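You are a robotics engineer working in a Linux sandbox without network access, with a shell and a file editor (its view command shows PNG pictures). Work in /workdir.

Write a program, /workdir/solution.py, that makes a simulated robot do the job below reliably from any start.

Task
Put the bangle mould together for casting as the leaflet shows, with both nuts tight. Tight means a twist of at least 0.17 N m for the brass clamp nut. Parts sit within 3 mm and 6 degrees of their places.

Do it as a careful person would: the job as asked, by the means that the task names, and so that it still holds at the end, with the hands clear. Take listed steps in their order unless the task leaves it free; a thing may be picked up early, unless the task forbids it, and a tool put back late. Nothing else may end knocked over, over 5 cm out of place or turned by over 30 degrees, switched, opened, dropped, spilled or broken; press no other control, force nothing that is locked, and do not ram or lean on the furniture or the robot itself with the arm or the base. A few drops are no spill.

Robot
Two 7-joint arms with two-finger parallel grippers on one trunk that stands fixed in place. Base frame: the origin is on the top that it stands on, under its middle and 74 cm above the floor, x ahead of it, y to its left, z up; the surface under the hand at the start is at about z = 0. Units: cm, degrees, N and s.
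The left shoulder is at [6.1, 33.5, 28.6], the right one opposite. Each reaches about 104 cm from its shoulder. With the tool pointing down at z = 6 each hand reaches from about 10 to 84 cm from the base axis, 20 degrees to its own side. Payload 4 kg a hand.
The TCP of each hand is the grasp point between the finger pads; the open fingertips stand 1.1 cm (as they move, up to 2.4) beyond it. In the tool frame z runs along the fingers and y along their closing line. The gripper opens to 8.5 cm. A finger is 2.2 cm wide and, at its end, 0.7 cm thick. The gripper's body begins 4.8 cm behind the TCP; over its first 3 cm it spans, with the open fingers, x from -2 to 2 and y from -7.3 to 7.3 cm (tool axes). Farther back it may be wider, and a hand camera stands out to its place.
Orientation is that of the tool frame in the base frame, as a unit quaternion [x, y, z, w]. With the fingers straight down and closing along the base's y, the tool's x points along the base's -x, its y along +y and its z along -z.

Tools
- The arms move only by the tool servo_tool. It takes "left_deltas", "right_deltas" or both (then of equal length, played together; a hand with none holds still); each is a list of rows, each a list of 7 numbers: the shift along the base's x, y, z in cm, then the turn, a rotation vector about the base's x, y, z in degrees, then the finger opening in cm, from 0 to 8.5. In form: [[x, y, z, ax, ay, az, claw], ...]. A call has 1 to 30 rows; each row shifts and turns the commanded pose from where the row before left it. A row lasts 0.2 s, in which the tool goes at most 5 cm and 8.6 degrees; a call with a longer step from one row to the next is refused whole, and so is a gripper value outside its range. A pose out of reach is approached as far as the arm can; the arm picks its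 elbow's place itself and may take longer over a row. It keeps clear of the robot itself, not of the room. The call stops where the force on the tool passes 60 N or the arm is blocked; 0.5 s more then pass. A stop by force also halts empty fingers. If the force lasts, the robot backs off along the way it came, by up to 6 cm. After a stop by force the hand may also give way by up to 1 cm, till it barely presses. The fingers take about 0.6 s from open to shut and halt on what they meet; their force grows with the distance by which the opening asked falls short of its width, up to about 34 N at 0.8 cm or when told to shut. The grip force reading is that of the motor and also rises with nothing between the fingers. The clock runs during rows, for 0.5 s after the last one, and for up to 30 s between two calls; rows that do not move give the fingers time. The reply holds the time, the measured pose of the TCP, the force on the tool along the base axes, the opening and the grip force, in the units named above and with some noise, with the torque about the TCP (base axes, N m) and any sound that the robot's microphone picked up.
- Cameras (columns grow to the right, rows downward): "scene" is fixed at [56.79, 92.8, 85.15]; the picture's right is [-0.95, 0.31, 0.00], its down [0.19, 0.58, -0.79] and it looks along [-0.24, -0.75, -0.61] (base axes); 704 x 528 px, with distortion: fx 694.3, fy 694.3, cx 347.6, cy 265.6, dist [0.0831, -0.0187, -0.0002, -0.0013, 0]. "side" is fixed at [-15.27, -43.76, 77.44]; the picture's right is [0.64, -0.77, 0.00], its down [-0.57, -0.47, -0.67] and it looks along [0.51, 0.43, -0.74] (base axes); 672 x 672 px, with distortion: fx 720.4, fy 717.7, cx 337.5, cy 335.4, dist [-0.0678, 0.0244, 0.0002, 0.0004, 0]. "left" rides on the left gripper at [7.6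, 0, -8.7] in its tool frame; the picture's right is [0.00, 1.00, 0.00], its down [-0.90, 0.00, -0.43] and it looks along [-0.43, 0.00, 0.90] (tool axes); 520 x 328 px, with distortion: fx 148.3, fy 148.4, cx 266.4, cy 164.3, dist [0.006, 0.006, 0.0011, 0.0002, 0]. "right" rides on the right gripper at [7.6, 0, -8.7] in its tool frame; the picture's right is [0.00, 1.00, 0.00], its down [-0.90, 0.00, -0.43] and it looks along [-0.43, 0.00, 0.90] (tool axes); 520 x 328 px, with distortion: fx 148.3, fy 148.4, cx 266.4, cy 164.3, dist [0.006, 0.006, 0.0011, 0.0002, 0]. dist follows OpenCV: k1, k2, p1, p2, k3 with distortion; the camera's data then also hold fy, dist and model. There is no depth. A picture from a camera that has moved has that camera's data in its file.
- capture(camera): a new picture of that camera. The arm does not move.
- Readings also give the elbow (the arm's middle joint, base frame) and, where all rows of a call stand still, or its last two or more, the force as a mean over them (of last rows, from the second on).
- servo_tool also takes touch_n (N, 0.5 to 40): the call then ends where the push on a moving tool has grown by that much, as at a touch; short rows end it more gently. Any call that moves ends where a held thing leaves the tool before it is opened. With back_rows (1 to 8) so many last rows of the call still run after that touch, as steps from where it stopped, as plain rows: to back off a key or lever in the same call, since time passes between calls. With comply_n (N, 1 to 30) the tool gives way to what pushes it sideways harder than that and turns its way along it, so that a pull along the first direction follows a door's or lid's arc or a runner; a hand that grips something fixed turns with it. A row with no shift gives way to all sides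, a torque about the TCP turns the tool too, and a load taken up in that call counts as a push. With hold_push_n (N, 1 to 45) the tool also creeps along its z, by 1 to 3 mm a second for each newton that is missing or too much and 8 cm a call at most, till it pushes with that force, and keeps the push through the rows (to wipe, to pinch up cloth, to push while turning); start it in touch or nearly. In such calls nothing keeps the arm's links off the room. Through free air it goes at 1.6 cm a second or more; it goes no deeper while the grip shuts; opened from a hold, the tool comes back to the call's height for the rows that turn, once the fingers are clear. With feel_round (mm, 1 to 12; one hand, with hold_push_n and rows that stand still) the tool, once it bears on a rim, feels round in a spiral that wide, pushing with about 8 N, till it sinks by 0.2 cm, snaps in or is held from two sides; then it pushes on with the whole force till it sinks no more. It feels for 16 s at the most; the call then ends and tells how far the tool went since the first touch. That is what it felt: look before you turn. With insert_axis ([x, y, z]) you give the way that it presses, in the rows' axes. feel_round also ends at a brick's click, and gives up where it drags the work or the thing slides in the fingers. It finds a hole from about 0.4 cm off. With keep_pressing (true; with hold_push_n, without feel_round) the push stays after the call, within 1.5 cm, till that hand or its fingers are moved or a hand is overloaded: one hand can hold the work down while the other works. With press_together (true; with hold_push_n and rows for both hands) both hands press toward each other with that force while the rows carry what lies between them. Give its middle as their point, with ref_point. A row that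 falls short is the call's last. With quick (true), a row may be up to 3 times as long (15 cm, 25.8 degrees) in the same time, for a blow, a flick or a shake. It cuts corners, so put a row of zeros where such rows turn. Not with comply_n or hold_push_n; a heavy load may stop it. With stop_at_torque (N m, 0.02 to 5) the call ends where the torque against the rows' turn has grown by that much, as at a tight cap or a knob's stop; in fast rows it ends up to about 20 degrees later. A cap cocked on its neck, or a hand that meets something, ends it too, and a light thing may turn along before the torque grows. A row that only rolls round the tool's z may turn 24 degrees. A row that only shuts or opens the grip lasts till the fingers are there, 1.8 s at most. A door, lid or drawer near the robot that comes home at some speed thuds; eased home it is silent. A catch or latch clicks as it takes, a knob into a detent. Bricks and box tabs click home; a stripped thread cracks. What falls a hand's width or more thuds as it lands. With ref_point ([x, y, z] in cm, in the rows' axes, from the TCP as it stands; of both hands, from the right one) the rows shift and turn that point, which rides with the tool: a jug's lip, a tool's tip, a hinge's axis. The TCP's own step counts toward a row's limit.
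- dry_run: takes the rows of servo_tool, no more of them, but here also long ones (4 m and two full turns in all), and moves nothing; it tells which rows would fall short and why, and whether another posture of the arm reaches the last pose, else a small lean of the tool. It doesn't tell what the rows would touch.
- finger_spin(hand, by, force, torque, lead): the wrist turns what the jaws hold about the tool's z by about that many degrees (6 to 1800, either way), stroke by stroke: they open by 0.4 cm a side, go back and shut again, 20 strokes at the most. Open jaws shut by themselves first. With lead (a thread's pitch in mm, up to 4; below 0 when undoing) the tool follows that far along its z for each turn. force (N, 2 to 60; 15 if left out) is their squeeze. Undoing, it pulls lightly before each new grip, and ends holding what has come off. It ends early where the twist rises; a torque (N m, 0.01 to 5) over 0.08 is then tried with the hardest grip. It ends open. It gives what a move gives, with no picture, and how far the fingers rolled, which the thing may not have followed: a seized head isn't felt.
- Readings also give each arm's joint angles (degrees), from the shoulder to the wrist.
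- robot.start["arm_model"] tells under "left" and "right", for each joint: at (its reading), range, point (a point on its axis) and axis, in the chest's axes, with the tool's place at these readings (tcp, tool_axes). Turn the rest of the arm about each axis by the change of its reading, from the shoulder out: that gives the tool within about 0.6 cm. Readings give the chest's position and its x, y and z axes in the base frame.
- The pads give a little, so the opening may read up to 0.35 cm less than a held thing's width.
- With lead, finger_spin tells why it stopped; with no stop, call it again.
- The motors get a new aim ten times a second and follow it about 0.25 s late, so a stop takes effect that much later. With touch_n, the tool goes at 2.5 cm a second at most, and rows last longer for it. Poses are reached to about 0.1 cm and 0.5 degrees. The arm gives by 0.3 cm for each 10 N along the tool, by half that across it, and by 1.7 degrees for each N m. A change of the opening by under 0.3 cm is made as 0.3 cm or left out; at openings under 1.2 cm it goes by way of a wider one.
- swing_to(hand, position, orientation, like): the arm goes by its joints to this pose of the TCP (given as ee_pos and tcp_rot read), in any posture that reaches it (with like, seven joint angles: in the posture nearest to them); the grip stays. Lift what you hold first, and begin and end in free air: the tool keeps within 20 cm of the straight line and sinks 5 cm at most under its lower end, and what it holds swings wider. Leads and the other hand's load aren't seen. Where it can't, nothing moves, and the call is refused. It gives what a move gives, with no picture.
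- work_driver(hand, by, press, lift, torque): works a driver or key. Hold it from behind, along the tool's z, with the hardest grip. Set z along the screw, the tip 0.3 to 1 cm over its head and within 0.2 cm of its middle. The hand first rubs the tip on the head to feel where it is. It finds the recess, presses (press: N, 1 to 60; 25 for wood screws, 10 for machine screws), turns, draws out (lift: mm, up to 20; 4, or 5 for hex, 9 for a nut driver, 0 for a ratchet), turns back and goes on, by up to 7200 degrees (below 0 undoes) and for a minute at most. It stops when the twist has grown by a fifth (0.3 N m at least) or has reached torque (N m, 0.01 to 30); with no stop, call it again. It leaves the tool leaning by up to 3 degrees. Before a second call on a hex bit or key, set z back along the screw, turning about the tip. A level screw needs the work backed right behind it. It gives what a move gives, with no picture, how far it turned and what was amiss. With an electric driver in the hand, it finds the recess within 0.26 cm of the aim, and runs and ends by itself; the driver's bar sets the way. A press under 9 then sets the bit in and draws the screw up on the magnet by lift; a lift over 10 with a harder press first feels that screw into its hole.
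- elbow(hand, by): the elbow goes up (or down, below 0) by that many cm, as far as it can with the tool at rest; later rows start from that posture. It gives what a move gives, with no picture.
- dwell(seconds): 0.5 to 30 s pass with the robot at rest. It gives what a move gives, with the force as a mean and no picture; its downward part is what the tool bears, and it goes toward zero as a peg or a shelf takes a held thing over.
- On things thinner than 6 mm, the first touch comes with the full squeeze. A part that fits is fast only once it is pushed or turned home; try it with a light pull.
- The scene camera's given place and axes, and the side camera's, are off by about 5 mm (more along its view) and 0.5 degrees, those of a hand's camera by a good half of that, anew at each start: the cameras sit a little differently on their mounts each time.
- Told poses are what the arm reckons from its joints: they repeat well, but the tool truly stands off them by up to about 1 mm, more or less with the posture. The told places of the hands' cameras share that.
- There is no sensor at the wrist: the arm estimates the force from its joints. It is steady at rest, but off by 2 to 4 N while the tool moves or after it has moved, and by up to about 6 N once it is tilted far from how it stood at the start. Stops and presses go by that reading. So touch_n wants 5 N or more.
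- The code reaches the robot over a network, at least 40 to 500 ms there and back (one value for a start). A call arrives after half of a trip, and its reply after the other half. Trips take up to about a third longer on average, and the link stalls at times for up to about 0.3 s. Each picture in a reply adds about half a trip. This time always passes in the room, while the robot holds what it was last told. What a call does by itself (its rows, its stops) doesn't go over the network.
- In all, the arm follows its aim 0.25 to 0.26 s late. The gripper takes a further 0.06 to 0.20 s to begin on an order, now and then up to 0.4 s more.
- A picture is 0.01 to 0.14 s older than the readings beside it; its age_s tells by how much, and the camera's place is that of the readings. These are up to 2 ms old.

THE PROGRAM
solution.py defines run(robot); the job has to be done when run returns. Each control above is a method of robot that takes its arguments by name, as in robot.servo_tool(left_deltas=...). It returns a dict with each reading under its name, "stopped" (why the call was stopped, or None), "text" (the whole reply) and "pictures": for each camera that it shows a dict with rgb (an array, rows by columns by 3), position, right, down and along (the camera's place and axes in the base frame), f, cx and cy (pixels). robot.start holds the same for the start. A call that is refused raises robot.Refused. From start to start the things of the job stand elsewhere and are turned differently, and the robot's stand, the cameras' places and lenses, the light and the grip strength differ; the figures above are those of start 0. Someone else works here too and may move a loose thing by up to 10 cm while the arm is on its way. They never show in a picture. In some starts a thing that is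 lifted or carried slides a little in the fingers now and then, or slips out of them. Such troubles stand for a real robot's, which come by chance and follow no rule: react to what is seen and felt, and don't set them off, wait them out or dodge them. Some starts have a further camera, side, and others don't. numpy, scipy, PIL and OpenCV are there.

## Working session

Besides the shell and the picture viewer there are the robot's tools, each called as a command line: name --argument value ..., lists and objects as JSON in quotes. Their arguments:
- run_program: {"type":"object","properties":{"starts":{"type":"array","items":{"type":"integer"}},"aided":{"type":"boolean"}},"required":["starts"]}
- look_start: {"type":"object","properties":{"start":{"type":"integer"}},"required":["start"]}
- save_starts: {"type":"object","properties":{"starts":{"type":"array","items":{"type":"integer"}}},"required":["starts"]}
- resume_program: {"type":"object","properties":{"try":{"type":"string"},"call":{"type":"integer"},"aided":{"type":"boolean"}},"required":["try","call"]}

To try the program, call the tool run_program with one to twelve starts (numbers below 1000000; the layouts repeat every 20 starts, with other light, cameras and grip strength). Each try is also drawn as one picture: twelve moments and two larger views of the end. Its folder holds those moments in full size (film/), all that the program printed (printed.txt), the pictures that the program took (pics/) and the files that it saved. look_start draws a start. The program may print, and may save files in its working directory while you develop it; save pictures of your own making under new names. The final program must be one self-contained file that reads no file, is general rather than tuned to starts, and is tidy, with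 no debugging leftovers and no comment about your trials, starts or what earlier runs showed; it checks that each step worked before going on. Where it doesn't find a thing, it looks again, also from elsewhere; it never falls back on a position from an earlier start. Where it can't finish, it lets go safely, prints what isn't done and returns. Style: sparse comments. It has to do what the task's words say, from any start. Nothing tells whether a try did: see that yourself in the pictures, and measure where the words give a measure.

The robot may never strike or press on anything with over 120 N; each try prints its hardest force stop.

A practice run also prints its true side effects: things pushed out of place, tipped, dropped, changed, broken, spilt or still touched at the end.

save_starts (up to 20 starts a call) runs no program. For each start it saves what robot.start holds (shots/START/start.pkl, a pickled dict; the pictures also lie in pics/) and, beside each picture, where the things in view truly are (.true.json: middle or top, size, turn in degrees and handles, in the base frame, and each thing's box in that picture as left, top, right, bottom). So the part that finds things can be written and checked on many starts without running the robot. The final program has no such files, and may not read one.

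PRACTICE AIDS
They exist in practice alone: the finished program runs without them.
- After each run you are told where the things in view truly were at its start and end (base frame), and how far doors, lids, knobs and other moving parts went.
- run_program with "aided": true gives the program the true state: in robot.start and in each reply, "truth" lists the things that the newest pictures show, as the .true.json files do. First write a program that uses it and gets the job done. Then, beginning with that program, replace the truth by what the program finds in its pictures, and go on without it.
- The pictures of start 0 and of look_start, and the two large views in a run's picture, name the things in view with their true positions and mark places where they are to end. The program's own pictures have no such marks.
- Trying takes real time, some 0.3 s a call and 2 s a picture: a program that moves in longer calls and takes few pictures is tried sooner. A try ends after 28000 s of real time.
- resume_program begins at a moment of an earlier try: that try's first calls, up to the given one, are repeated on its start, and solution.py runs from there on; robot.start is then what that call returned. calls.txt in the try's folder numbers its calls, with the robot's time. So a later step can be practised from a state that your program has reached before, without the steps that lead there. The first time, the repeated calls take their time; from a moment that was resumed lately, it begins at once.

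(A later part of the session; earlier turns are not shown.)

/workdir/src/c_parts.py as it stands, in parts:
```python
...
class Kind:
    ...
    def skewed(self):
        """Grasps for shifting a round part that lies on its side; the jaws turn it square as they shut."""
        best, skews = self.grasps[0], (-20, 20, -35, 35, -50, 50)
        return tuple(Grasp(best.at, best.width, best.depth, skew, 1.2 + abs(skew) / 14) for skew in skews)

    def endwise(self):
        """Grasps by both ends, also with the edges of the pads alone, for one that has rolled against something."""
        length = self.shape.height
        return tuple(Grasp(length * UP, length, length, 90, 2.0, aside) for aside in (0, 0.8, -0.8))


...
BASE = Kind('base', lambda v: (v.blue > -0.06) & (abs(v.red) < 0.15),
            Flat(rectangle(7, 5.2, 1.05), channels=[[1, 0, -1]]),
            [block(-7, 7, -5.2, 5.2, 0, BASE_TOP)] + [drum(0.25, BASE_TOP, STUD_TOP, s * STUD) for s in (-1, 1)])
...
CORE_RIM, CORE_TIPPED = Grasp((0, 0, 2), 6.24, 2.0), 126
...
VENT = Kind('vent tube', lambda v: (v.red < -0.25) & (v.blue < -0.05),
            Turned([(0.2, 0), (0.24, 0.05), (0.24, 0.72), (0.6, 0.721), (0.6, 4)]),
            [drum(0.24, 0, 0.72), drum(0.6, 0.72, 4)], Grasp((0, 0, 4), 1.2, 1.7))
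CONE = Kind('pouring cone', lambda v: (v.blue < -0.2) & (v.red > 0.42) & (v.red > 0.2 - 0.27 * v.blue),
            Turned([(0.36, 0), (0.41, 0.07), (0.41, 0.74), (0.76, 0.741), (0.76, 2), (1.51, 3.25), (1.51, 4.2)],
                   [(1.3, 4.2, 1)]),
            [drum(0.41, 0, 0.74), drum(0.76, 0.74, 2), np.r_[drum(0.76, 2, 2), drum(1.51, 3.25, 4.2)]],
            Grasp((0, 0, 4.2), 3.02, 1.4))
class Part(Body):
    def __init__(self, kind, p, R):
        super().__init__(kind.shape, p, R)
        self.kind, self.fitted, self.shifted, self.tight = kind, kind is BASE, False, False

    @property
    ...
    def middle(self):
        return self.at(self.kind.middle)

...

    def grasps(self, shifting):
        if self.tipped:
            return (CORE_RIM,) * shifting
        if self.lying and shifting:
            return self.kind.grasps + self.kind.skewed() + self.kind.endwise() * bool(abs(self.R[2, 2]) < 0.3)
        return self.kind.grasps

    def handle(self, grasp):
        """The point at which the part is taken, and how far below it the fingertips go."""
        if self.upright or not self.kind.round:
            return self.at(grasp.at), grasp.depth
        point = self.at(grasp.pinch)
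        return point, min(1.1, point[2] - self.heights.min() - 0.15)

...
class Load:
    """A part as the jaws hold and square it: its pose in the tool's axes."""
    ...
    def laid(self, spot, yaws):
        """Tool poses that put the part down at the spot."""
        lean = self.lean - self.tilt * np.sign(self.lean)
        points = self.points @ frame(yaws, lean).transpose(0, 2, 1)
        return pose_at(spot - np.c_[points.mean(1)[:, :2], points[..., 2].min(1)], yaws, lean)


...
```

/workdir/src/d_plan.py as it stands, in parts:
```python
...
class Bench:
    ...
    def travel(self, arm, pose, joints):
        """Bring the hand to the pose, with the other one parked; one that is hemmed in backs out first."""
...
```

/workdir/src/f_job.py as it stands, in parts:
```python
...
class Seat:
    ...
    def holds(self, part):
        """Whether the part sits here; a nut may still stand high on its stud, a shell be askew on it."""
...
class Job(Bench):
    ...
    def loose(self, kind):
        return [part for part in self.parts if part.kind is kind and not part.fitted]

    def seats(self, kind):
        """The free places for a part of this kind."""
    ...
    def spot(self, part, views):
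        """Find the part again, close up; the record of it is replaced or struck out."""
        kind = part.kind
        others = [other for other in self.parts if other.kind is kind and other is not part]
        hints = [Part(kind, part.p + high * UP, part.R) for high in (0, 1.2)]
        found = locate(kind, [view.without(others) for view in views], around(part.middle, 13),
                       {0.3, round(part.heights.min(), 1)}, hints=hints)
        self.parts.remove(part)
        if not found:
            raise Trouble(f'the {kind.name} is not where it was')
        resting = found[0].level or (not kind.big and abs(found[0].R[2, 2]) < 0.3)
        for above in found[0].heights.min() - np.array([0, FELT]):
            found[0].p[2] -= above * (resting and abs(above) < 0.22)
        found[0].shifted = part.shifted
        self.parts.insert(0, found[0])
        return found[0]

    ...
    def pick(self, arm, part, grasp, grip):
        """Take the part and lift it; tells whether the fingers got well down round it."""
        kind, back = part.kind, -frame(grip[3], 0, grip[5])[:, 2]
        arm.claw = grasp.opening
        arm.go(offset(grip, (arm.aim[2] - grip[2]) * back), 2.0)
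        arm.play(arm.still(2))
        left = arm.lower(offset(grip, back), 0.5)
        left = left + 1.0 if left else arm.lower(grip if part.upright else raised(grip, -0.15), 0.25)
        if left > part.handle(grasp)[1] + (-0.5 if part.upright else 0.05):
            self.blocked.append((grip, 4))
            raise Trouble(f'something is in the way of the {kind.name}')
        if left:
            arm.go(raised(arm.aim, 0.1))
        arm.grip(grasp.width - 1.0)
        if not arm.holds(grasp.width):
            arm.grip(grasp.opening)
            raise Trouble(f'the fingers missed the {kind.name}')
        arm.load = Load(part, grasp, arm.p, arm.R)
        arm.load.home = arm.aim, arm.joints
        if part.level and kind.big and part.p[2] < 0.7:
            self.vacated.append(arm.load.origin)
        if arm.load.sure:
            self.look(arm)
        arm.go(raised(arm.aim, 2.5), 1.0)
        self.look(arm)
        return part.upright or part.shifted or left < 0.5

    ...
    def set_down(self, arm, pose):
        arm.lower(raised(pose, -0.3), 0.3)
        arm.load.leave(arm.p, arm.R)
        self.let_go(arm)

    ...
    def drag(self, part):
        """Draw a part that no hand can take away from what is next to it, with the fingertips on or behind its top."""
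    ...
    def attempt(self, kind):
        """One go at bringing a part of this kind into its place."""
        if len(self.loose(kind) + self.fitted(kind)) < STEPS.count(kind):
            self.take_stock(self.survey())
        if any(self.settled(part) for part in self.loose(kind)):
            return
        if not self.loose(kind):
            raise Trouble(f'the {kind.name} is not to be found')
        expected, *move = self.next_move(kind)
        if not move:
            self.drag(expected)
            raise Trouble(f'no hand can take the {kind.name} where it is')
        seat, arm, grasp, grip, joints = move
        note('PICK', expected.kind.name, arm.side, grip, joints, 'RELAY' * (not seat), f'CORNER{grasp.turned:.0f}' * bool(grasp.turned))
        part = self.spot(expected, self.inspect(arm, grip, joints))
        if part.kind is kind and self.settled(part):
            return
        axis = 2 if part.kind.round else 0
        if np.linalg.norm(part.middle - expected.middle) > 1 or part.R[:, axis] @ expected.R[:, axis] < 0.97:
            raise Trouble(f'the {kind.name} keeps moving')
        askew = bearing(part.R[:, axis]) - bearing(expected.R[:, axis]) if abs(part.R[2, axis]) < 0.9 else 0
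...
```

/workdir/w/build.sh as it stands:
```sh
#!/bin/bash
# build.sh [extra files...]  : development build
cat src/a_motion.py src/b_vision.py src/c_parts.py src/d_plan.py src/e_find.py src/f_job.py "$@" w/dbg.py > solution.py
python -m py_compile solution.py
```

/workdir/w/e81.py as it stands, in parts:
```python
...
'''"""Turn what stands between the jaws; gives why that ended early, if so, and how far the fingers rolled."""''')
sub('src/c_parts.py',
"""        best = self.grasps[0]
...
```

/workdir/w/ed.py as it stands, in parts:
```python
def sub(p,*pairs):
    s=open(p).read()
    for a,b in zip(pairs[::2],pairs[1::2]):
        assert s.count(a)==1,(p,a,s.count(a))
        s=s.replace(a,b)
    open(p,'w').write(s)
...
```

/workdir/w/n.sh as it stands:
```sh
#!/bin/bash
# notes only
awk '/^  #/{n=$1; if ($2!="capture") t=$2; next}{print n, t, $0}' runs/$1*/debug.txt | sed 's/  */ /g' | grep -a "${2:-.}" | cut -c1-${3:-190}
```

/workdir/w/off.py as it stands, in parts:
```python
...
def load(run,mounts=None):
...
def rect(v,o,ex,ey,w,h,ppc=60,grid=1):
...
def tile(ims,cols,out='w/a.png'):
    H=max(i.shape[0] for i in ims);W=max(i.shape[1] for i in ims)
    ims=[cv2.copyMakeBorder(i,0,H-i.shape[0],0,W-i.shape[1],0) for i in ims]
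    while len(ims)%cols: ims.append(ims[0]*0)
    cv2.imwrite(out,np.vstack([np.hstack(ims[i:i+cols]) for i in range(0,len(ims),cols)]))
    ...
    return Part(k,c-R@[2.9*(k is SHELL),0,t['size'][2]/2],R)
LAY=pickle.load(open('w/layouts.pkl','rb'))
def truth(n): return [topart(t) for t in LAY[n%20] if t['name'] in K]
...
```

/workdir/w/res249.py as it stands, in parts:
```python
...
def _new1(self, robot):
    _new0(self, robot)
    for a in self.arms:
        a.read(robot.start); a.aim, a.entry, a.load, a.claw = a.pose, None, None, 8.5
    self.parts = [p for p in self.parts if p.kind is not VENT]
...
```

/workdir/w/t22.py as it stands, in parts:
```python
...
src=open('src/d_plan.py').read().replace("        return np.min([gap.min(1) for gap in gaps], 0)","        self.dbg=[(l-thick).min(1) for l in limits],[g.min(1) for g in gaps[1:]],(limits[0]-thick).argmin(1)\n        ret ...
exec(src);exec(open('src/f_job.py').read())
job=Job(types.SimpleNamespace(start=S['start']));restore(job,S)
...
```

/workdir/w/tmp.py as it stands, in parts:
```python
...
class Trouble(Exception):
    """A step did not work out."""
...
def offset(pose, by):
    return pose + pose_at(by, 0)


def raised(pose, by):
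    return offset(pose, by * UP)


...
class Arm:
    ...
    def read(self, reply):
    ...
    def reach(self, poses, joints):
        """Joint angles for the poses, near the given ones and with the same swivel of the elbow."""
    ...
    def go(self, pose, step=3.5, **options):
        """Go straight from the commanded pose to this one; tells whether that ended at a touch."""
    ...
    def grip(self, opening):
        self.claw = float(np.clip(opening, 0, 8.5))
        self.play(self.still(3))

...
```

```bash
cd /workdir; grep -v "capture\|route" runs/061_start249/debug.txt | cut -c1-215 | sed -n 7,62p; w/s.sh 061_start249
```

```text
   track plate [ 0.07 -0.12  0.  ] 0.43 m0.79 s0.69
   locate vent tube [38.33  2.12  0.62] t90 y92.2 r0.71 m0.70 c0.83; [38.35  2.48  0.63] t90 y-89.6 r0.56 m0.57 c0.77;
   spigot 14 0
   locate pouring cone [19.7  -4.22  2.82] t0 y0.0 r0.70 m0.67 c0.87; [19.7  -4.22  2.81] t0 y0.0 r0.70 m0.66 c0.88;
PICK vent tube right [ 37.38   2.13   2.6  362.16  10.    -0.  ] [ 53.16  41.19   0.   108.54  18.55  25.09 112.54] RELAY CORNER90
  #13 1099.7 swing_to r {'position': [37.04016163942942, 11.125342854689988, 19.0]} [37.05, 11.15, 18.98] F [1.7, 0.7, 1.2] T [0.13, 0.31, 0.11] w 3.39 0.0 J [58, 33, -1, 84, 11, 58, 117]
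  #14 1101.1 servo_tool r  [36.97, 11.13, 10.81] F [1.5, 1.4, 3.5] T [-0.05, 0.25, 0.22] w 8.5 0.0 J [59, 39, -1, 90, 13, 46, 113]
  #16 1103.7 servo_tool r  [37.68, -6.91, 10.88] F [0.3, 0.6, 1.9] T [0.03, 0.05, 0.06] w 8.5 0.0 J [44, 26, 0, 118, 14, 30, 126]
  #18 1105.4 servo_tool r  [37.33, 2.2, 10.79] F [2.1, -0.2, 2.3] T [0.18, 0.29, 0.14] w 8.5 0.0 J [53, 32, -1, 105, 14, 37, 118]
   locate vent tube [38.35  2.23  0.53] t90 y92.9 r0.82 m0.70 c0.89; [38.35  2.22  0.53] t90 y92.9 r0.74 m0.70 c0.89;
   spigot 27.999684541797496 -3.9996845417974964
  #20 1110.6 servo_tool r  [37.34, 2.18, 10.81] F [2.4, 1.3, 2.3] T [-0.04, 0.38, 0.14] w 6.01 0.1 J [52, 32, -1, 106, 14, 37, 118]
  #21 1111.6 servo_tool r  [37.34, 2.18, 10.81] F [2.3, 1.6, 2.3] T [-0.09, 0.38, 0.13] w 6.01 0.1 J [52, 32, -1, 106, 14, 37, 118]
  #22 1115.4 servo_tool r {'touch_n': 7} [37.37, 2.22, 3.61] F [2.7, 0.1, 3.3] T [-0.02, 0.41, 0.17] w 6.01 0.0 J [54, 40, 2, 108, 16, 26, 116]
  #23 1117.2 servo_tool r {'touch_n': 7} [37.36, 2.21, 2.48] F [-0.1, 0.0, 1.8] T [0.03, 0.0, 0.11] w 6.01 0.2 J [55, 41, 2, 109, 16, 24, 115]
  #24 1118.6 servo_tool r  [37.36, 2.23, 2.5] F [-0.5, -0.2, 2.9] T [-0.03, 0.05, 0.03] w 4.02 22.2 J [55, 41, 2, 109, 16, 24, 115]
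   in hand [ 0.16  0.   -0.14] -0.0 0.79  [0.79 0.79]
  #26 1120.2 servo_tool r  [37.37, 2.24, 4.99] F [-0.2, 0.4, 1.7] T [0.04, 0.01, -0.05] w 4.02 23.2 J [54, 38, 1, 108, 16, 28, 116]
   in hand [-0.    0.    0.03] 0.0 0.80  [0.8 0.8]
   shift 6.4 [ 29.51  -7.35   3.14 225.     0.     0.  ]
  #28 1144.0 servo_tool r  [37.39, 2.21, 10.04] F [1.1, 1.6, 1.6] T [-0.2, 0.24, 0.04] w 4.02 22.2 J [53, 33, 0, 106, 14, 36, 119]
  #29 1151.0 swing_to r {'position': [29.51002789784172, -7.354806132720096, 10.0]} [29.52, -7.36, 10.0] F [0.7, 0.6, 2.0] T [0.07, 0.16, 0.12] w 4.02 22.6 J [48, 24, 0, 122, 0, 34, -2]
  #30 1152.2 servo_tool r  [29.53, -7.4, 5.6] F [1.1, -1.7, 2.2] T [0.23, 0.23, 0.11] w 4.02 22.6 J [47, 30, 0, 124, 0, 26, -2]
  #31 1155.0 servo_tool r {'touch_n': 7} [29.51, -7.36, 3.18] F [0.5, 0.1, 2.0] T [0.04, 0.06, 0.19] w 4.02 22.1 J [47, 34, 0, 125, 0, 21, -2] stopped in row 11 (right hand): the force on the tool changed by as much
  #32 1156.4 servo_tool r  [29.52, -7.35, 3.18] F [0.8, 0.0, 1.9] T [0.07, 0.05, 0.2] w 4.84 0.0 J [47, 34, 0, 125, 0, 21, -2]
  #33 1158.2 servo_tool r  [29.53, -7.33, 7.7] F [2.0, 0.0, 1.8] T [0.16, 0.32, 0.15] w 4.84 0.0 J [47, 27, 0, 123, 0, 30, -2]
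TROUBLE the vent tube lies awkwardly
PICK vent tube right [ 30.49  -9.24   3.28 -44.97 -40.     0.  ] [ 13.95  47.22   0.   116.41 -45.86  50.1  161.67]  
  #34 1162.9 servo_tool r  [29.5, -7.4, 14.05] F [0.8, -0.1, 1.2] T [0.08, 0.3, -0.03] w 8.5 0.1 J [47, 19, 0, 119, 0, 42, -2]
  #35 1171.5 swing_to r {'position': [31.279575096847903, -18.205602399993285, 14.0]} [31.25, -18.19, 14.0] F [4.4, -1.6, 2.6] T [0.01, 0.37, 0.35] w 8.5 0.1 J [-2, 32, -4, 115, -29, 65, 153]
  #36 1172.5 servo_tool r  [31.23, -18.18, 10.69] F [2.5, -1.3, 2.4] T [0.01, 0.17, 0.22] w 8.5 0.0 J [-1, 37, -3, 116, -30, 61, 156]
  #38 1175.0 servo_tool r  [30.44, -0.16, 10.67] F [2.9, -1.5, 1.6] T [0.08, 0.2, 0.29] w 8.5 0.2 J [18, 40, -11, 109, -40, 52, 138]
  #40 1176.8 servo_tool r  [30.44, -9.21, 10.71] F [2.1, 0.4, 1.1] T [-0.2, 0.37, 0.09] w 8.5 0.0 J [8, 37, -8, 116, -36, 55, 148]
   locate vent tube [29.16 -7.64  1.05] t90 y-45.1 r0.89 m0.79 c0.83; [29.16 -7.64  1.06] t90 y-45.1 r0.89 m0.79 c0.83;
   spigot 44.9999821735634 -3.9999821735634047
  #42 1182.3 servo_tool r  [30.59, -9.11, 10.71] F [3.5, -0.6, 0.9] T [0.13, 0.31, 0.31] w 2.42 0.1 J [8, 38, -8, 115, -36, 56, 148]
  #43 1183.3 servo_tool r  [30.59, -9.11, 10.71] F [3.3, -0.8, 1.1] T [0.12, 0.28, 0.27] w 2.42 0.0 J [8, 38, -8, 115, -36, 56, 148]
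  #44 1186.7 servo_tool r {'touch_n': 7} [30.58, -9.08, 4.21] F [2.8, 0.3, 1.0] T [-0.03, 0.54, 0.37] w 2.42 0.1 J [8, 47, -9, 116, -39, 47, 154]
  #45 1188.5 servo_tool r {'touch_n': 7} [30.63, -9.08, 3.03] F [2.3, -1.7, 1.2] T [0.3, 0.28, 0.31] w 2.42 0.0 J [8, 48, -9, 116, -40, 46, 155]
  #46 1189.8 servo_tool r  [30.64, -9.07, 3.06] F [2.4, -1.3, 2.6] T [0.19, 0.23, 0.28] w 1.17 22.5 J [8, 48, -9, 116, -40, 46, 155]
   in hand [-0.05 -0.    0.03] 0.0 0.82  [0.82 0.82]
  #48 1191.5 servo_tool r  [30.58, -9.11, 5.55] F [2.6, -0.9, 1.3] T [0.11, 0.32, 0.2] w 1.17 23.0 J [8, 45, -8, 116, -39, 49, 153]
   in hand [ 0.01 -0.   -0.01] 0.0 0.85  [0.85 0.85]
  #50 1193.1 servo_tool r  [30.59, -9.11, 9.99] F [3.0, -0.1, 0.8] T [-0.08, 0.36, 0.35] w 1.17 22.9 J [8, 38, -8, 115, -37, 55, 148]
  REFUSED swing_to {'hand': 'right', 'position': array([19.83, 14.48, 12.27]), 'orientation': array([ 0.72, -0.55, -0.33, -0.26]), 'like': array([  50.83,   35.56,    0.  ,  131.23, -114.96,   43.19,  -15.7 ])} it f
  #51 1198.2 swing_to r {'position': [28.0, -22.0, 22.0]} [28.0, -22.0, 21.99] F [1.4, 1.0, 1.1] T [-0.13, 0.06, 0.23] w 1.17 22.6 J [21, -2, -5, 126, 0, 56, 154]
  #52 1213.2 swing_to r {'position': [19.82872502891802, 14.476578263826255, 12.273306064986565]} [19.83, 14.46, 12.24] F [2.1, -0.1, 1.0] T [-0.21, 0.18, 0.42] w 1.17 22.1 J [50, 36, -1, 131, -115, 43, -15]
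   in hand [-0.   -0.    0.01] -0.0 0.84  [0.84 0.87]
  #54 1215.4 servo_tool r  [31.02, 17.46, 12.25] F [3.0, -1.1, 2.4] T [-0.22, 0.19, 0.46] w 1.17 22.5 J [42, 41, 0, 113, -92, 44, -35]
   in hand [ 0.03 -0.    0.02] -0.0 0.81  [0.81 0.81]
  #56 1217.3 servo_tool r  [27.2, 9.24, 12.3] F [3.3, -0.5, -0.9] T [0.25, 0.34, 0.55] w 1.17 22.8 J [36, 36, 1, 128, -96, 47, -21]
   in hand [ 0.01 -0.    0.02] 0.0 0.82  [0.82 0.85]
   track plate [-0.02  0.13  0.  ] 0.27 m0.69 s0.66
PLACE vent tube [ 27.2    9.31   7.27 105.    49.92   0.  ] [  35.3    44.85    0.    128.14 -104.45   47.83   -8.87]
  #58 1219.1 servo_tool r  [25.51, 9.61, 9.99] F [1.9, 0.2, 0.5] T [0.05, 0.21, 0.52] w 1.17 22.5 J [38, 40, 1, 130, -104, 47, -13]
  #59 1222.5 servo_tool r {'touch_n': 7} [25.53, 9.66, 8.03] F [1.9, -0.1, 2.1] T [-0.1, 0.22, 0.42] w 1.17 23.3 J [39, 44, 2, 130, -107, 49, -8] stopped in row 14 (right hand): the force on the tool changed by as m

#12 1065.8 vent tube r 37,2 y362 l10 RELAY TURNED90 #33 !the vent tube lies awkwardly 
#33 1158.2 vent tube r 30,-9 y-45 l-40 G:0.03 L:0.7 0.7 -0.0 
#77 1245.1 pouring cone r 20,-4 y285 l0 G:-0.01 L:-0.0 
#116 1313.0 REVIEW
```

```bash
cd /workdir; python - <<'E'
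exec(open('/workdir/w/ed.py').read())
sub('src/c_parts.py',
'''        """Grasps by both ends, also with the edges of the pads alone, for one that has rolled against something."""''',
'''        """Grasps by both ends, with the edges of the pads, for one that has rolled against something."""''',
'for aside in (0, 0.8, -0.8))','for aside in (0.8, -0.8))',
'''        self.kind, self.fitted, self.shifted, self.tight = kind, kind is BASE, False, False
''','''        self.kind, self.fitted, self.shifted, self.tight, self.balks = kind, kind is BASE, False, False, 0
''',
'''    def grasps(self, shifting):
        if self.tipped:
            return (CORE_RIM,) * shifting
        if self.lying and shifting:
            return self.kind.grasps + self.kind.skewed() + self.kind.endwise() * bool(abs(self.R[2, 2]) < 0.3)
        return self.kind.grasps
''','''    def grasps(self, shifting):
        """The grasps worth trying; where a lying part balks the fingers, tries across it and by its ends take turns."""
        if self.tipped:
            return (CORE_RIM,) * shifting
        if not self.lying:
            return self.kind.grasps
        by_ends = self.kind.endwise() if abs(self.R[2, 2]) < 0.3 else ()
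        if by_ends and self.balks % 4 >= 2:
            return by_ends * shifting
        return self.kind.grasps + (self.kind.skewed() + by_ends) * shifting
''')
sub('src/f_job.py',
'''        found[0].shifted = part.shifted
''','''        found[0].shifted, found[0].balks = part.shifted, part.balks
''',
'''        if left > part.handle(grasp)[1] + (-0.5 if part.upright else 0.05):
            self.blocked.append((grip, 4))
            raise Trouble(f'something is in the way of the {kind.name}')
        if left:
            arm.go(raised(arm.aim, 0.1))
        arm.grip(grasp.width - 1.0)
        if not arm.holds(grasp.width):
            arm.grip(grasp.opening)
            raise Trouble(f'the fingers missed the {kind.name}')
        arm.load = Load(part, grasp, arm.p, arm.R)
''','''        part.balks += 1
        if left > part.handle(grasp)[1] + (-0.5 if part.upright else 0.05):
            self.blocked.append((grip, 1 if grasp.endwise else 4))
            raise Trouble(f'something is in the way of the {kind.name}')
        if left:
            arm.go(raised(arm.aim, 0.1))
        arm.grip(grasp.width - 1.0)
        if not arm.holds(grasp.width):
            arm.grip(grasp.opening)
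            self.blocked += [(grip, 1)] * grasp.endwise
            raise Trouble(f'the fingers missed the {kind.name}')
        arm.load, part.balks = Load(part, grasp, arm.p, arm.R), 0
''',
'''        if not move:
            self.drag(expected)
''','''        if not move:
            expected.balks += 1
            self.drag(expected)
''')
import pickle
LAY=pickle.load(open('w/layouts.pkl','rb'))
print([t for t in LAY[9] if 'tray' in t['name']])
E
python w/final.py w/tmp.py; grep -n "blocked" src/*.py; ls runs/061_start249/pics | head -40 | tr '\n' ' '
```

```text
[{'name': 'grey felt tray', 'centre': [24.8, 34.5, 0.6], 'size': [22.0, 22.0, 1.2], 'yaw': -94.0, 'tilt': 0, 'foot_top_z': [0.0, 1.2], 'box': [217, -1, 360, 89]}, {'name': 'black felt tray', 'centre': [25.0, -7.9, 0.9], 'size': [22.0, 22.0, 1.7], 'yaw': -88.0, 'tilt': 0, 'foot_top_z': [0.0, 1.7], 'box': [-25, -18, 124, 89]}]
1794 lines; longest [(120, 601), (120, 497), (120, 451), (119, 1591), (119, 1464), (119, 1250), (118, 1572), (118, 625), (118, 376), (118, 145), (117, 1687), (117, 1093), (117, 1011), (117, 648)]
unused def run
unused arg outline eye
src/a_motion.py:84:    def __init__(self, robot, side, blocked):
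src/a_motion.py:85:        self.robot, self.side, self.blocked = robot, side, blocked
src/a_motion.py:155:        if 'blocked' in why:
src/a_motion.py:156:            self.blocked.append((self.pose, 12))
src/d_plan.py:14:        self.parts, self.blocked, self.vacated = [], [], []
src/d_plan.py:15:        self.arms = [Arm(robot, side, self.blocked) for side in ('left', 'right')]
src/d_plan.py:71:        for pose, radius in self.blocked:
src/d_plan.py:157:        self.blocked.append((pose, 12))
src/f_job.py:272:            self.blocked.append((grip, 1 if grasp.endwise else 4))
src/f_job.py:279:            self.blocked += [(grip, 1)] * grasp.endwise
src/f_job.py:322:                self.blocked.append((pose, 3))
src/f_job.py:356:            self.blocked.append((pose, 3))
src/f_job.py:391:            self.blocked.append((pose, 4))
412_left.json 412_left.png 414_left.json 414_left.png 416_left.json 416_left.png 418_right.json 418_right.png 420_right.json 420_right.png 422_right.json 422_right.png 426_right.json 426_right.png 428_right.json 428_right.png 430_right.json 430_right.png 436_right.json 436_right.png 438_right.json 438_right.png 449_right.json 449_right.png 451_right.json 451_right.png 453_right.json 453_right.png 459_right.json 459_right.png 461_right.json 461_right.png 466_right.json 466_right.png 468_right.json 468_right.png 470_right.json 470_right.png 487_right.json 487_right.png 
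```

```bash
cd /workdir; python - <<'E'
exec(open('w/off.py').read())
arms,V,log=load('061_start249')
arms['right'].mount=np.array([-0.03,-0.22,-0.32,-0.29,0.39,0.04])
tile([rect(V[k],[34,-8,1.7],[1,0,0],[0,1,0],8,8) for k in (37,39,41)],3)
E
```

```text
(no output)
```

View /workdir/w/a.png

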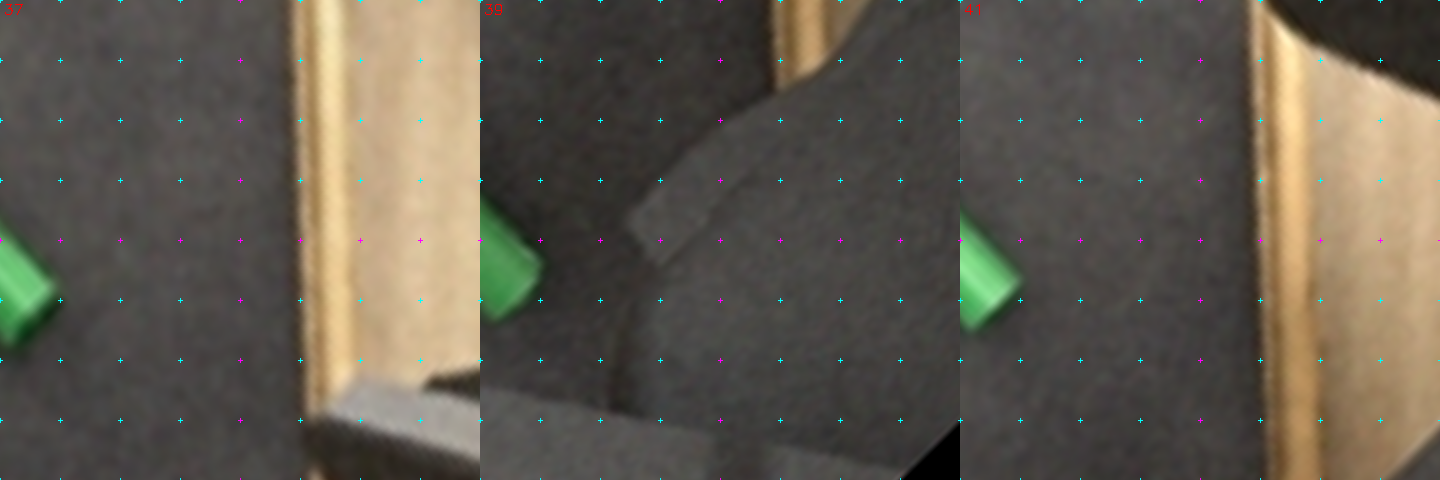

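```bash
cd /workdir; cat > w/rim.py <<'E'
_shift = Job.shift
def _test(self, arm):
    if getattr(self, 'done', 0): return _shift(self, arm)
    self.done = 1
    load = arm.load
    pose = load.laid(np.array([34.2, -8, 0.5]), np.array([2.0]))[0]
    self.travel(arm, raised(pose, 2.5), arm.reach(raised(pose, 2.5), arm.joints)[0])
    arm.go(raised(pose, 0.1), 0.5)
    arm.go(offset(arm.aim, [0.55, 0, 0]), 0.15)
    self.set_down(arm, arm.aim)
Job.shift = _test
E
w/build.sh w/res249.py w/rim.py
```

```text
(no output)
```

resume_program --try "058_start249" --call 365

```text
start 249: the program ran to its end; ended at 1647 s after 277 calls; force stops 0; side effects: none; picture: runs/062_start249/film.png
truly, at the start (base frame, cm): mould base plate middle [27.0, 14.7, 2.5], turned 172.0 degrees; mould core middle [18.6, 34.9, 3.2], turned -94.0 degrees; pink half shell middle [29.1, 39.4, 1.5], turned -94.0 degrees; pink half shell middle [28.4, 29.0, 1.5], turned 86.0 degrees; blue mould plate middle [29.0, -7.8, 1.6], turned -88.0 degrees; orange pouring cone middle [19.7, -4.1, 2.6], turned 79.0 degrees; green vent tube middle [28.5, -23.1, 2.0], turned 49.0 degrees; brass clamp nut middle [18.6, -24.1, 1.3], turned 34.0 degrees; brass clamp nut middle [18.9, -17.0, 1.8], turned -121.0 degrees; leaflet middle [49.6, 16.8, 13.3], turned -93.0 degrees; grey felt tray middle [24.8, 34.5, 0.6], turned -94.0 degrees; black felt tray middle [25.0, -7.9, 0.9], turned -88.0 degrees
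truly, at the end (base frame, cm): mould base plate middle [27.1, 14.7, 2.5], turned 173.0 degrees; mould core middle [27.1, 14.7, 3.9], turned -119.0 degrees; pink half shell middle [24.2, 15.1, 2.2], turned 173.0 degrees; pink half shell middle [30.0, 14.2, 2.2], turned -7.0 degrees; blue mould plate middle [27.1, 14.7, 4.3], turned -7.0 degrees; orange pouring cone middle [27.6, 18.2, 5.3], turned -166.0 degrees; green vent tube middle [26.7, 11.3, 5.2], turned 83.0 degrees; brass clamp nut middle [22.2, 15.3, 5.3], turned -16.0 degrees; brass clamp nut middle [31.9, 14.0, 5.3], turned -177.0 degrees; grey felt tray middle [24.8, 34.5, 0.6], turned -94.0 degrees; leaflet middle [49.6, 16.9, 13.3], turned -93.0 degrees; black felt tray middle [25.0, -7.9, 0.9], turned -88.0 degrees
The mould is put together and both nuts are tight.
```

```bash
cd /workdir; w/s.sh 062_start249; grep "locate vent\|PICK\|TROUBLE\|shift\|touch_n" runs/062_start249/debug.txt | cut -c1-170 | head -70
```

```text
#12 1065.8 vent tube r 37,2 y362 l10 RELAY TURNED90 #35 !the vent tube lies awkwardly 
#35 1130.8 vent tube r 35,-7 y272 l0 RELAY #47 !something is in the way of the vent tube 
#47 1156.4 vent tube r 35,-7 y92 l15 RELAY #63 !the vent tube slipped out 
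#79 1224.2 vent tube r 31,-7 y94 l-40 G:-0.07 L:0.0 
#116 1306.1 pouring cone l 19,-5 y-160 l0 #133 !the left arm: stopped (left hand): the held thing left the too 
#149 1375.6 pouring cone r 18,-3 y-157 l0 RELAY #155 !the pouring cone keeps moving 
#155 1399.0 pouring cone l 21,-0 y20 l-40 G:0.03 L:0.7 0.7 0.7 0.7 0.7 0.7 0.7 #208 CH [-0.04 0. -0.04] 9.7 0.88  #212 !the pouring cone does not go into its place 
#218 1549.9 pouring cone l 30,31 y45 l-40 #225 !the pouring cone keeps moving 
#225 1558.7 pouring cone l 30,30 y42 l-35 G:0.02 L:0.7 -0.0 
#265 1627.9 REVIEW
   locate vent tube [38.33  2.11  0.62] t90 y92.3 r0.71 m0.70 c0.83; [38.35  2.47  0.61] t90 y-89.5 r0.54 m0.56 c0.76;
PICK vent tube right [ 37.38   2.13   2.6  362.27  10.    -0.  ] [ 53.15  41.19   0.   108.55  18.54  25.06 112.66] RELAY CORNER90
   locate vent tube [38.35  2.21  0.56] t90 y92.3 r0.80 m0.66 c0.91; [38.35  2.21  0.57] t90 y92.5 r0.71 m0.65 c0.92;
  #22 1113.7 servo_tool r {'touch_n': 7} [37.43, 2.21, 3.62] F [1.6, -0.5, 2.9] T [0.11, 0.32, 0.24] w 6.01 0.0 J [54, 40, 2, 108, 15, 26, 117]
  #23 1115.5 servo_tool r {'touch_n': 7} [37.42, 2.23, 2.49] F [2.3, -0.1, 2.2] T [0.08, 0.35, 0.15] w 6.04 0.1 J [54, 41, 2, 108, 15, 25, 116]
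  #33 1127.6 servo_tool r {'touch_n': 7} [34.18, -7.92, 3.18] F [1.3, 0.6, 2.2] T [-0.16, 0.36, 0.27] w 4.02 23.0 J [40, 36, -1, 120, 2, 25, 139] stopped in row 2 (right 
TROUBLE the vent tube lies awkwardly
PICK vent tube right [ 34.74  -6.74   3.14 272.06   0.     0.  ] [ 42.23  36.65   0.   117.29  -0.    26.06  49.85] RELAY 
   locate vent tube [34.62 -8.01  1.03] t90 y92.1 r0.87 m0.82 c0.86; [34.62 -8.01  1.04] t90 y92.2 r0.86 m0.83 c0.86;
  #46 1154.7 servo_tool r {'touch_n': 7} [34.57, -6.78, 4.09] F [0.2, -0.4, 1.3] T [0.08, 0.1, 0.16] w 2.42 0.1 J [41, 35, -2, 117, 2, 28, 48]
  #47 1156.4 servo_tool r {'touch_n': 7} [34.67, -6.75, 3.57] F [0.4, -0.6, 2.9] T [0.11, 0.1, 0.13] w 2.42 0.1 J [41, 36, -2, 117, 2, 27, 48] stopped in row 5 (right han
TROUBLE something is in the way of the vent tube
PICK vent tube right [34.59 -7.09  3.31 92.11 15.    0.  ] [ 31.61  34.97   0.   126.79 -51.19  16.81 -70.39] RELAY 
   locate vent tube [34.63 -7.92  1.22] t90 y92.2 r0.77 m0.67 c0.85; [34.63 -7.92  1.22] t90 y92.2 r0.69 m0.66 c0.85;
  #57 1182.3 servo_tool r {'touch_n': 7} [34.59, -7.01, 4.23] F [3.4, -0.3, 2.9] T [-0.05, 0.42, 0.35] w 2.42 0.2 J [25, 34, -9, 126, -33, 15, -88]
  #58 1184.3 servo_tool r {'touch_n': 7} [34.75, -7.0, 3.57] F [2.0, 1.8, -0.2] T [-0.2, 0.38, 0.08] w 2.42 0.0 J [24, 35, -10, 126, -34, 13, -88] stopped in row 6 (right
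TROUBLE the vent tube slipped out
   locate vent tube [31.49 -8.69  1.31] t90 y93.8 r0.83 m0.82 c0.82; [31.46 -8.37  1.1 ] t90 y-87.8 r0.65 m0.65 c0.80;
PICK vent tube right [ 31.35  -6.62   3.46  93.82 -40.     0.  ] [  62.41   54.45    0.     90.89   20.7    71.45 -161.77]  
   locate vent tube [31.48 -8.72  1.11] t90 y94.2 r0.93 m0.86 c0.78; [31.48 -8.72  1.12] t90 y94.2 r0.93 m0.86 c0.78;
  #89 1261.7 servo_tool r {'touch_n': 7} [31.29, -6.66, 4.18] F [2.6, -0.5, 2.9] T [0.37, 0.27, -0.12] w 2.46 0.1 J [63, 54, 1, 91, 20, 72, -161]
  #90 1263.5 servo_tool r {'touch_n': 7} [31.3, -6.63, 3.11] F [0.3, -2.1, 3.2] T [0.52, 0.01, 0.21] w 2.46 0.1 J [63, 55, 1, 91, 20, 71, -161]
  #104 1290.7 servo_tool r {'touch_n': 7} [25.53, 9.59, 7.98] F [2.8, -0.7, 2.7] T [-0.05, 0.2, 0.48] w 1.17 20.3 J [39, 43, 2, 130, -107, 49, -8] stopped in row 14 (righ
  #108 1297.2 servo_tool r {'touch_n': 7} [27.23, 9.4, 7.26] F [3.0, -1.0, 2.2] T [-0.07, 0.3, 0.5] w 1.17 20.3 J [37, 45, 3, 128, -104, 50, -9] stopped in row 11 (right 
   locate vent tube [26.67 11.36  5.22] t0 y-7.0 r0.71 m0.62 c0.80; [26.67 11.36  5.57] t0 y0.0 r0.50 m0.50 c0.79;
PICK pouring cone left [  18.65   -4.81    4.7  -159.66    0.     -0.  ] [ 71.31  35.23   0.   115.01   0.    29.75 -91.65]  
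  #126 1337.7 servo_tool l {'touch_n': 7} [18.58, -4.78, 5.5] F [0.4, -0.4, 2.9] T [0.02, -0.07, 0.04] w 4.25 0.1 J [72, 34, 0, 115, 0, 31, -91]
  #127 1339.5 servo_tool l {'touch_n': 7} [18.61, -4.83, 4.32] F [-0.1, -0.8, 3.1] T [0.08, -0.1, -0.01] w 4.25 0.0 J [72, 36, 0, 115, 0, 29, -91]
TROUBLE the left arm: stopped (left hand): the held thing left the tool; the commanded pose is now the measured one
PICK pouring cone right [  18.41   -2.65    3.41 -156.58    0.     -0.  ] [ 67.53  32.43   0.   128.6   -0.    18.97 -44.09] RELAY 
TROUBLE the pouring cone keeps moving
PICK pouring cone left [ 21.39  -0.49   3.51  19.95 -40.     0.  ] [ 37.91  48.63   0.   109.51 -42.09  54.3  157.15]  
  #165 1432.0 servo_tool l {'touch_n': 7} [21.48, -0.44, 4.53] F [-0.9, -0.4, 1.0] T [0.23, -0.16, 0.0] w 4.29 0.0 J [33, 48, -7, 110, -37, 52, 151]
  #166 1433.8 servo_tool l {'touch_n': 7} [21.59, -0.49, 3.35] F [-0.8, 0.0, 1.7] T [0.15, -0.15, 0.02] w 4.29 0.0 J [32, 49, -8, 110, -37, 50, 152]
  #181 1462.0 servo_tool l {'touch_n': 7} [26.3, 19.75, 8.18] F [1.0, -1.3, 0.8] T [0.16, 0.06, 0.01] w 2.92 24.3 J [-20, 51, 7, 134, -55, 61, 8] stopped in row 14 (left 
  #185 1467.5 servo_tool l {'touch_n': 7} [27.89, 19.51, 8.16] F [0.0, -3.3, 2.9] T [0.53, -0.18, 0.07] w 2.92 24.1 J [-19, 51, 6, 132, -55, 62, 6] stopped in row 7 (left
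  #188 1471.0 servo_tool l {'touch_n': 7} [27.9, 19.58, 8.18] F [0.7, -1.4, 1.7] T [0.31, -0.07, 0.05] w 2.92 24.4 J [-19, 51, 6, 132, -55, 62, 6] stopped in row 5 (left 
  #191 1474.6 servo_tool l {'touch_n': 7} [27.95, 19.44, 8.15] F [2.6, -1.5, 2.4] T [0.4, 0.01, -0.17] w 2.92 24.1 J [-19, 51, 6, 132, -55, 62, 6] stopped in row 5 (left 
  #194 1478.2 servo_tool l {'touch_n': 7} [28.0, 19.59, 8.17] F [1.4, -0.9, 2.2] T [0.34, -0.06, 0.0] w 2.92 23.8 J [-19, 51, 6, 132, -55, 62, 5] stopped in row 5 (left h
  #197 1481.7 servo_tool l {'touch_n': 7} [27.84, 19.46, 8.11] F [-0.3, -3.5, 0.9] T [0.33, -0.2, 0.12] w 2.92 23.1 J [-19, 51, 6, 132, -55, 62, 6] stopped in row 5 (left
  #200 1485.2 servo_tool l {'touch_n': 7} [28.09, 19.46, 8.13] F [0.3, -1.0, 2.3] T [0.3, -0.19, 0.04] w 2.92 24.1 J [-19, 51, 6, 131, -55, 62, 5] stopped in row 5 (left 
  #203 1488.8 servo_tool l {'touch_n': 7} [27.9, 19.67, 8.1] F [0.4, -2.6, 0.7] T [0.35, -0.01, 0.03] w 2.89 22.5 J [-19, 51, 6, 132, -54, 62, 6] stopped in row 5 (left h
TROUBLE the pouring cone does not go into its place
   shift 6.9 [ 29.65  30.48   3.48  45.   -20.47   0.  ]
  #216 1546.8 servo_tool l {'touch_n': 7} [29.62, 30.5, 3.18] F [-0.6, -1.4, 0.8] T [0.25, -0.25, 0.06] w 2.85 22.1 J [-26, 38, -22, 130, 2, 30, 139]
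PICK pouring cone left [ 29.93  30.82   3.14  44.91 -40.     0.  ] [-34.86  51.2  -25.   115.56  -1.25  51.21 148.6 ]  
TROUBLE the pouring cone keeps moving
PICK pouring cone left [ 29.79  29.97   3.5   41.91 -35.    -0.  ] [-31.22  47.32 -25.   119.05  -0.27  46.8  147.06]  
  #234 1576.6 servo_tool l {'touch_n': 7} [29.75, 29.97, 4.4] F [0.1, -3.2, -0.2] T [0.38, 0.0, -0.14] w 4.25 0.1 J [-33, 46, -27, 119, 1, 48, 145]
  #235 1578.4 servo_tool l {'touch_n': 7} [29.79, 29.96, 3.26] F [1.6, -1.9, 2.8] T [0.34, 0.05, -0.06] w 4.25 0.0 J [-32, 48, -27, 119, 2, 47, 145]
  #250 1609.8 servo_tool l {'touch_n': 7} [26.21, 19.28, 8.54] F [0.6, -1.1, 2.5] T [0.35, -0.01, 0.1] w 2.96 20.4 J [-9, 32, 3, 142, -59, 42, -6] stopped in row 13 (left
  #254 1615.4 servo_tool l {'touch_n': 7} [27.91, 19.07, 8.51] F [1.9, -1.5, 1.9] T [0.22, 0.11, -0.09] w 2.96 20.3 J [-8, 33, 3, 139, -58, 43, -10] stopped in row 7 (lef
  #257 1619.6 servo_tool l {'touch_n': 7} [27.82, 19.15, 7.79] F [0.2, -2.0, 1.6] T [0.39, -0.13, 0.15] w 2.96 20.7 J [-8, 34, 2, 140, -59, 42, -7] stopped in row 8 (left
   locate vent tube [26.69 11.33  5.21] t0 y-7.1 r0.83 m0.80 c0.69; [26.69 11.33  5.2 ] t0 y-7.1 r0.83 m0.80 c0.69;
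```

```bash
cd /workdir; sed 's/    self.set_down(arm, arm.aim)/    self.set_down(arm, arm.aim); load.part.balks = 2/' w/rim.py > w/rim2.py; cat >> w/rim2.py <<'E'
_todo = Job.to_do
Job.to_do = lambda self: [] if getattr(self, 'done', 0) and self.loose(VENT) and self.loose(VENT)[0].middle[0] < 32 else _todo(self)
E
w/build.sh w/res249.py w/rim2.py; head -3 runs/062_start249/calls.txt; sed -n '510,518p' runs/062_start249/calls.txt; wc -l runs/062_start249/calls.txt
```

```text
1 1.3 s servo_tool
2 2.2 s servo_tool
3 11.3 s swing_to
510 1370.7 s capture
511 1372.7 s swing_to
512 1372.8 s capture
513 1375.6 s swing_to
514 1375.7 s capture
515 1395.7 s swing_to
516 1395.8 s capture
517 1397.3 s servo_tool
518 1397.4 s capture
638 runs/062_start249/calls.txt
```

resume_program --try "058_start249" --call 365

```text
start 249: the program ran to its end; ended at 1192 s after 58 calls; force stops 0; side effects: none; picture: runs/063_start249/film.png
truly, at the start (base frame, cm): mould base plate middle [27.0, 14.7, 2.5], turned 172.0 degrees; mould core middle [18.6, 34.9, 3.2], turned -94.0 degrees; pink half shell middle [29.1, 39.4, 1.5], turned -94.0 degrees; pink half shell middle [28.4, 29.0, 1.5], turned 86.0 degrees; blue mould plate middle [29.0, -7.8, 1.6], turned -88.0 degrees; orange pouring cone middle [19.7, -4.1, 2.6], turned 79.0 degrees; green vent tube middle [28.5, -23.1, 2.0], turned 49.0 degrees; brass clamp nut middle [18.6, -24.1, 1.3], turned 34.0 degrees; brass clamp nut middle [18.9, -17.0, 1.8], turned -121.0 degrees; leaflet middle [49.6, 16.8, 13.3], turned -93.0 degrees; grey felt tray middle [24.8, 34.5, 0.6], turned -94.0 degrees; black felt tray middle [25.0, -7.9, 0.9], turned -88.0 degrees
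truly, at the end (base frame, cm): mould base plate middle [27.1, 14.7, 2.5], turned 173.0 degrees; mould core middle [27.1, 14.7, 3.9], turned -119.0 degrees; pink half shell middle [24.2, 15.1, 2.2], turned 173.0 degrees; pink half shell middle [30.0, 14.2, 2.2], turned -7.0 degrees; blue mould plate middle [27.1, 14.7, 4.3], turned -7.0 degrees; orange pouring cone middle [19.7, -4.1, 2.6], turned 79.0 degrees; green vent tube middle [29.1, -7.8, 1.1], turned 44.0 degrees; brass clamp nut middle [22.2, 15.3, 5.3], turned -16.0 degrees; brass clamp nut middle [31.9, 14.0, 5.3], turned -177.0 degrees; grey felt tray middle [24.8, 34.5, 0.6], turned -94.0 degrees; leaflet middle [49.6, 16.9, 13.3], turned -93.0 degrees; black felt tray middle [25.0, -7.9, 0.9], turned -88.0 degrees
The mould is put together and both nuts are tight.
```

```bash
cd /workdir; grep "locate vent\|PICK\|TROUBLE\|shift\|touch_n\|in hand" runs/063_start249/debug.txt | cut -c1-170 | tail -14
cp w/res249.py w/res249c.py; cat >> w/res249c.py <<'E'
def _new2(self, robot):
    _new1(self, robot)
    seat = self.seats(VENT)[0]
    v = Part(VENT, seat.p, np.eye(3)); v.fitted = True
    self.parts = [p for p in self.parts if p.kind is not CONE] + [v]
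Job.__init__ = _new2
_ts = Job.take_stock
def _ts2(self, views):
    _ts(self, views)
    if not getattr(self, 'done', 0):
        self.done = 1
        for p in self.loose(CONE): p.balks = 2
Job.take_stock = _ts2
E
w/build.sh w/res249c.py
```

```text
  #23 1111.5 servo_tool r {'touch_n': 7} [37.41, 2.23, 2.49] F [-1.0, 0.9, 4.2] T [-0.11, 0.11, 0.06] w 6.04 0.2 J [54, 41, 1, 109, 17, 25, 116]
   in hand [-0.17 -0.    0.3 ] -0.0 0.79  [0.79 0.79]
   in hand [-0.01  0.   -0.06] -0.0 0.89  [0.89 0.89]
  #33 1123.3 servo_tool r {'touch_n': 7} [34.16, -7.98, 3.21] F [0.0, 0.8, 6.9] T [-0.17, 0.04, -0.03] w 4.02 22.4 J [41, 36, 0, 120, 1, 25, 140]
TROUBLE the vent tube lies awkwardly
PICK vent tube right [ 33.98  -7.99   2.97 361.95   0.    -0.  ] [ 41.6   35.97   0.   119.98  -0.    24.05 140.37] RELAY CORNER90
   locate vent tube [34.69 -8.03  1.06] t90 y91.9 r0.75 m0.73 c0.85; [34.68 -7.78  1.08] t90 y-89.6 r0.61 m0.61 c0.80;
  #45 1143.6 servo_tool r {'touch_n': 7} [33.82, -7.98, 3.97] F [1.6, -1.1, 1.9] T [0.23, 0.34, 0.17] w 6.04 0.1 J [40, 35, -3, 120, 4, 26, 136]
  #46 1145.4 servo_tool r {'touch_n': 7} [33.85, -8.02, 2.81] F [1.1, 1.1, 2.4] T [0.0, 0.29, 0.17] w 6.04 0.0 J [40, 36, -3, 120, 4, 24, 136]
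   in hand [ 0.27  0.   -0.34] 0.0 0.82  [0.82 0.82]
   in hand [-0.01  0.    0.05] -0.0 0.72  [0.72 0.72]
   shift 6.4 [ 29.67  -7.2    2.8  225.     0.     0.  ]
  #54 1183.7 servo_tool r {'touch_n': 7} [29.68, -7.21, 2.81] F [0.7, -0.4, 2.4] T [0.06, 0.04, 0.27] w 3.98 22.1 J [47, 35, 0, 125, 0, 21, -2] stopped in row 11 (right h
TROUBLE the vent tube lies awkwardly
```

resume_program --try "062_start249" --call 514

```text
start 249: the program ran to its end; ended at 1794 s after 183 calls; force stops 0; side effects: none; picture: runs/064_start249/film.png
truly, at the start (base frame, cm): mould base plate middle [27.0, 14.7, 2.5], turned 172.0 degrees; mould core middle [18.6, 34.9, 3.2], turned -94.0 degrees; pink half shell middle [29.1, 39.4, 1.5], turned -94.0 degrees; pink half shell middle [28.4, 29.0, 1.5], turned 86.0 degrees; blue mould plate middle [29.0, -7.8, 1.6], turned -88.0 degrees; orange pouring cone middle [19.7, -4.1, 2.6], turned 79.0 degrees; green vent tube middle [28.5, -23.1, 2.0], turned 49.0 degrees; brass clamp nut middle [18.6, -24.1, 1.3], turned 34.0 degrees; brass clamp nut middle [18.9, -17.0, 1.8], turned -121.0 degrees; leaflet middle [49.6, 16.8, 13.3], turned -93.0 degrees; grey felt tray middle [24.8, 34.5, 0.6], turned -94.0 degrees; black felt tray middle [25.0, -7.9, 0.9], turned -88.0 degrees
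truly, at the end (base frame, cm): mould base plate middle [27.1, 14.7, 2.5], turned 173.0 degrees; mould core middle [27.1, 14.7, 3.9], turned -119.0 degrees; pink half shell middle [24.2, 15.1, 2.2], turned 173.0 degrees; pink half shell middle [30.0, 14.2, 2.2], turned -7.0 degrees; blue mould plate middle [27.1, 14.7, 4.3], turned -7.0 degrees; orange pouring cone middle [27.6, 18.1, 5.3], turned -74.0 degrees; green vent tube middle [26.7, 11.3, 5.2], turned 157.0 degrees; brass clamp nut middle [22.2, 15.3, 5.3], turned -16.0 degrees; brass clamp nut middle [31.9, 14.0, 5.3], turned -177.0 degrees; grey felt tray middle [24.8, 34.5, 0.6], turned -94.0 degrees; leaflet middle [49.6, 16.9, 13.3], turned -93.0 degrees; black felt tray middle [25.2, -7.7, 0.9], turned -88.0 degrees
The mould is put together and both nuts are tight.
```

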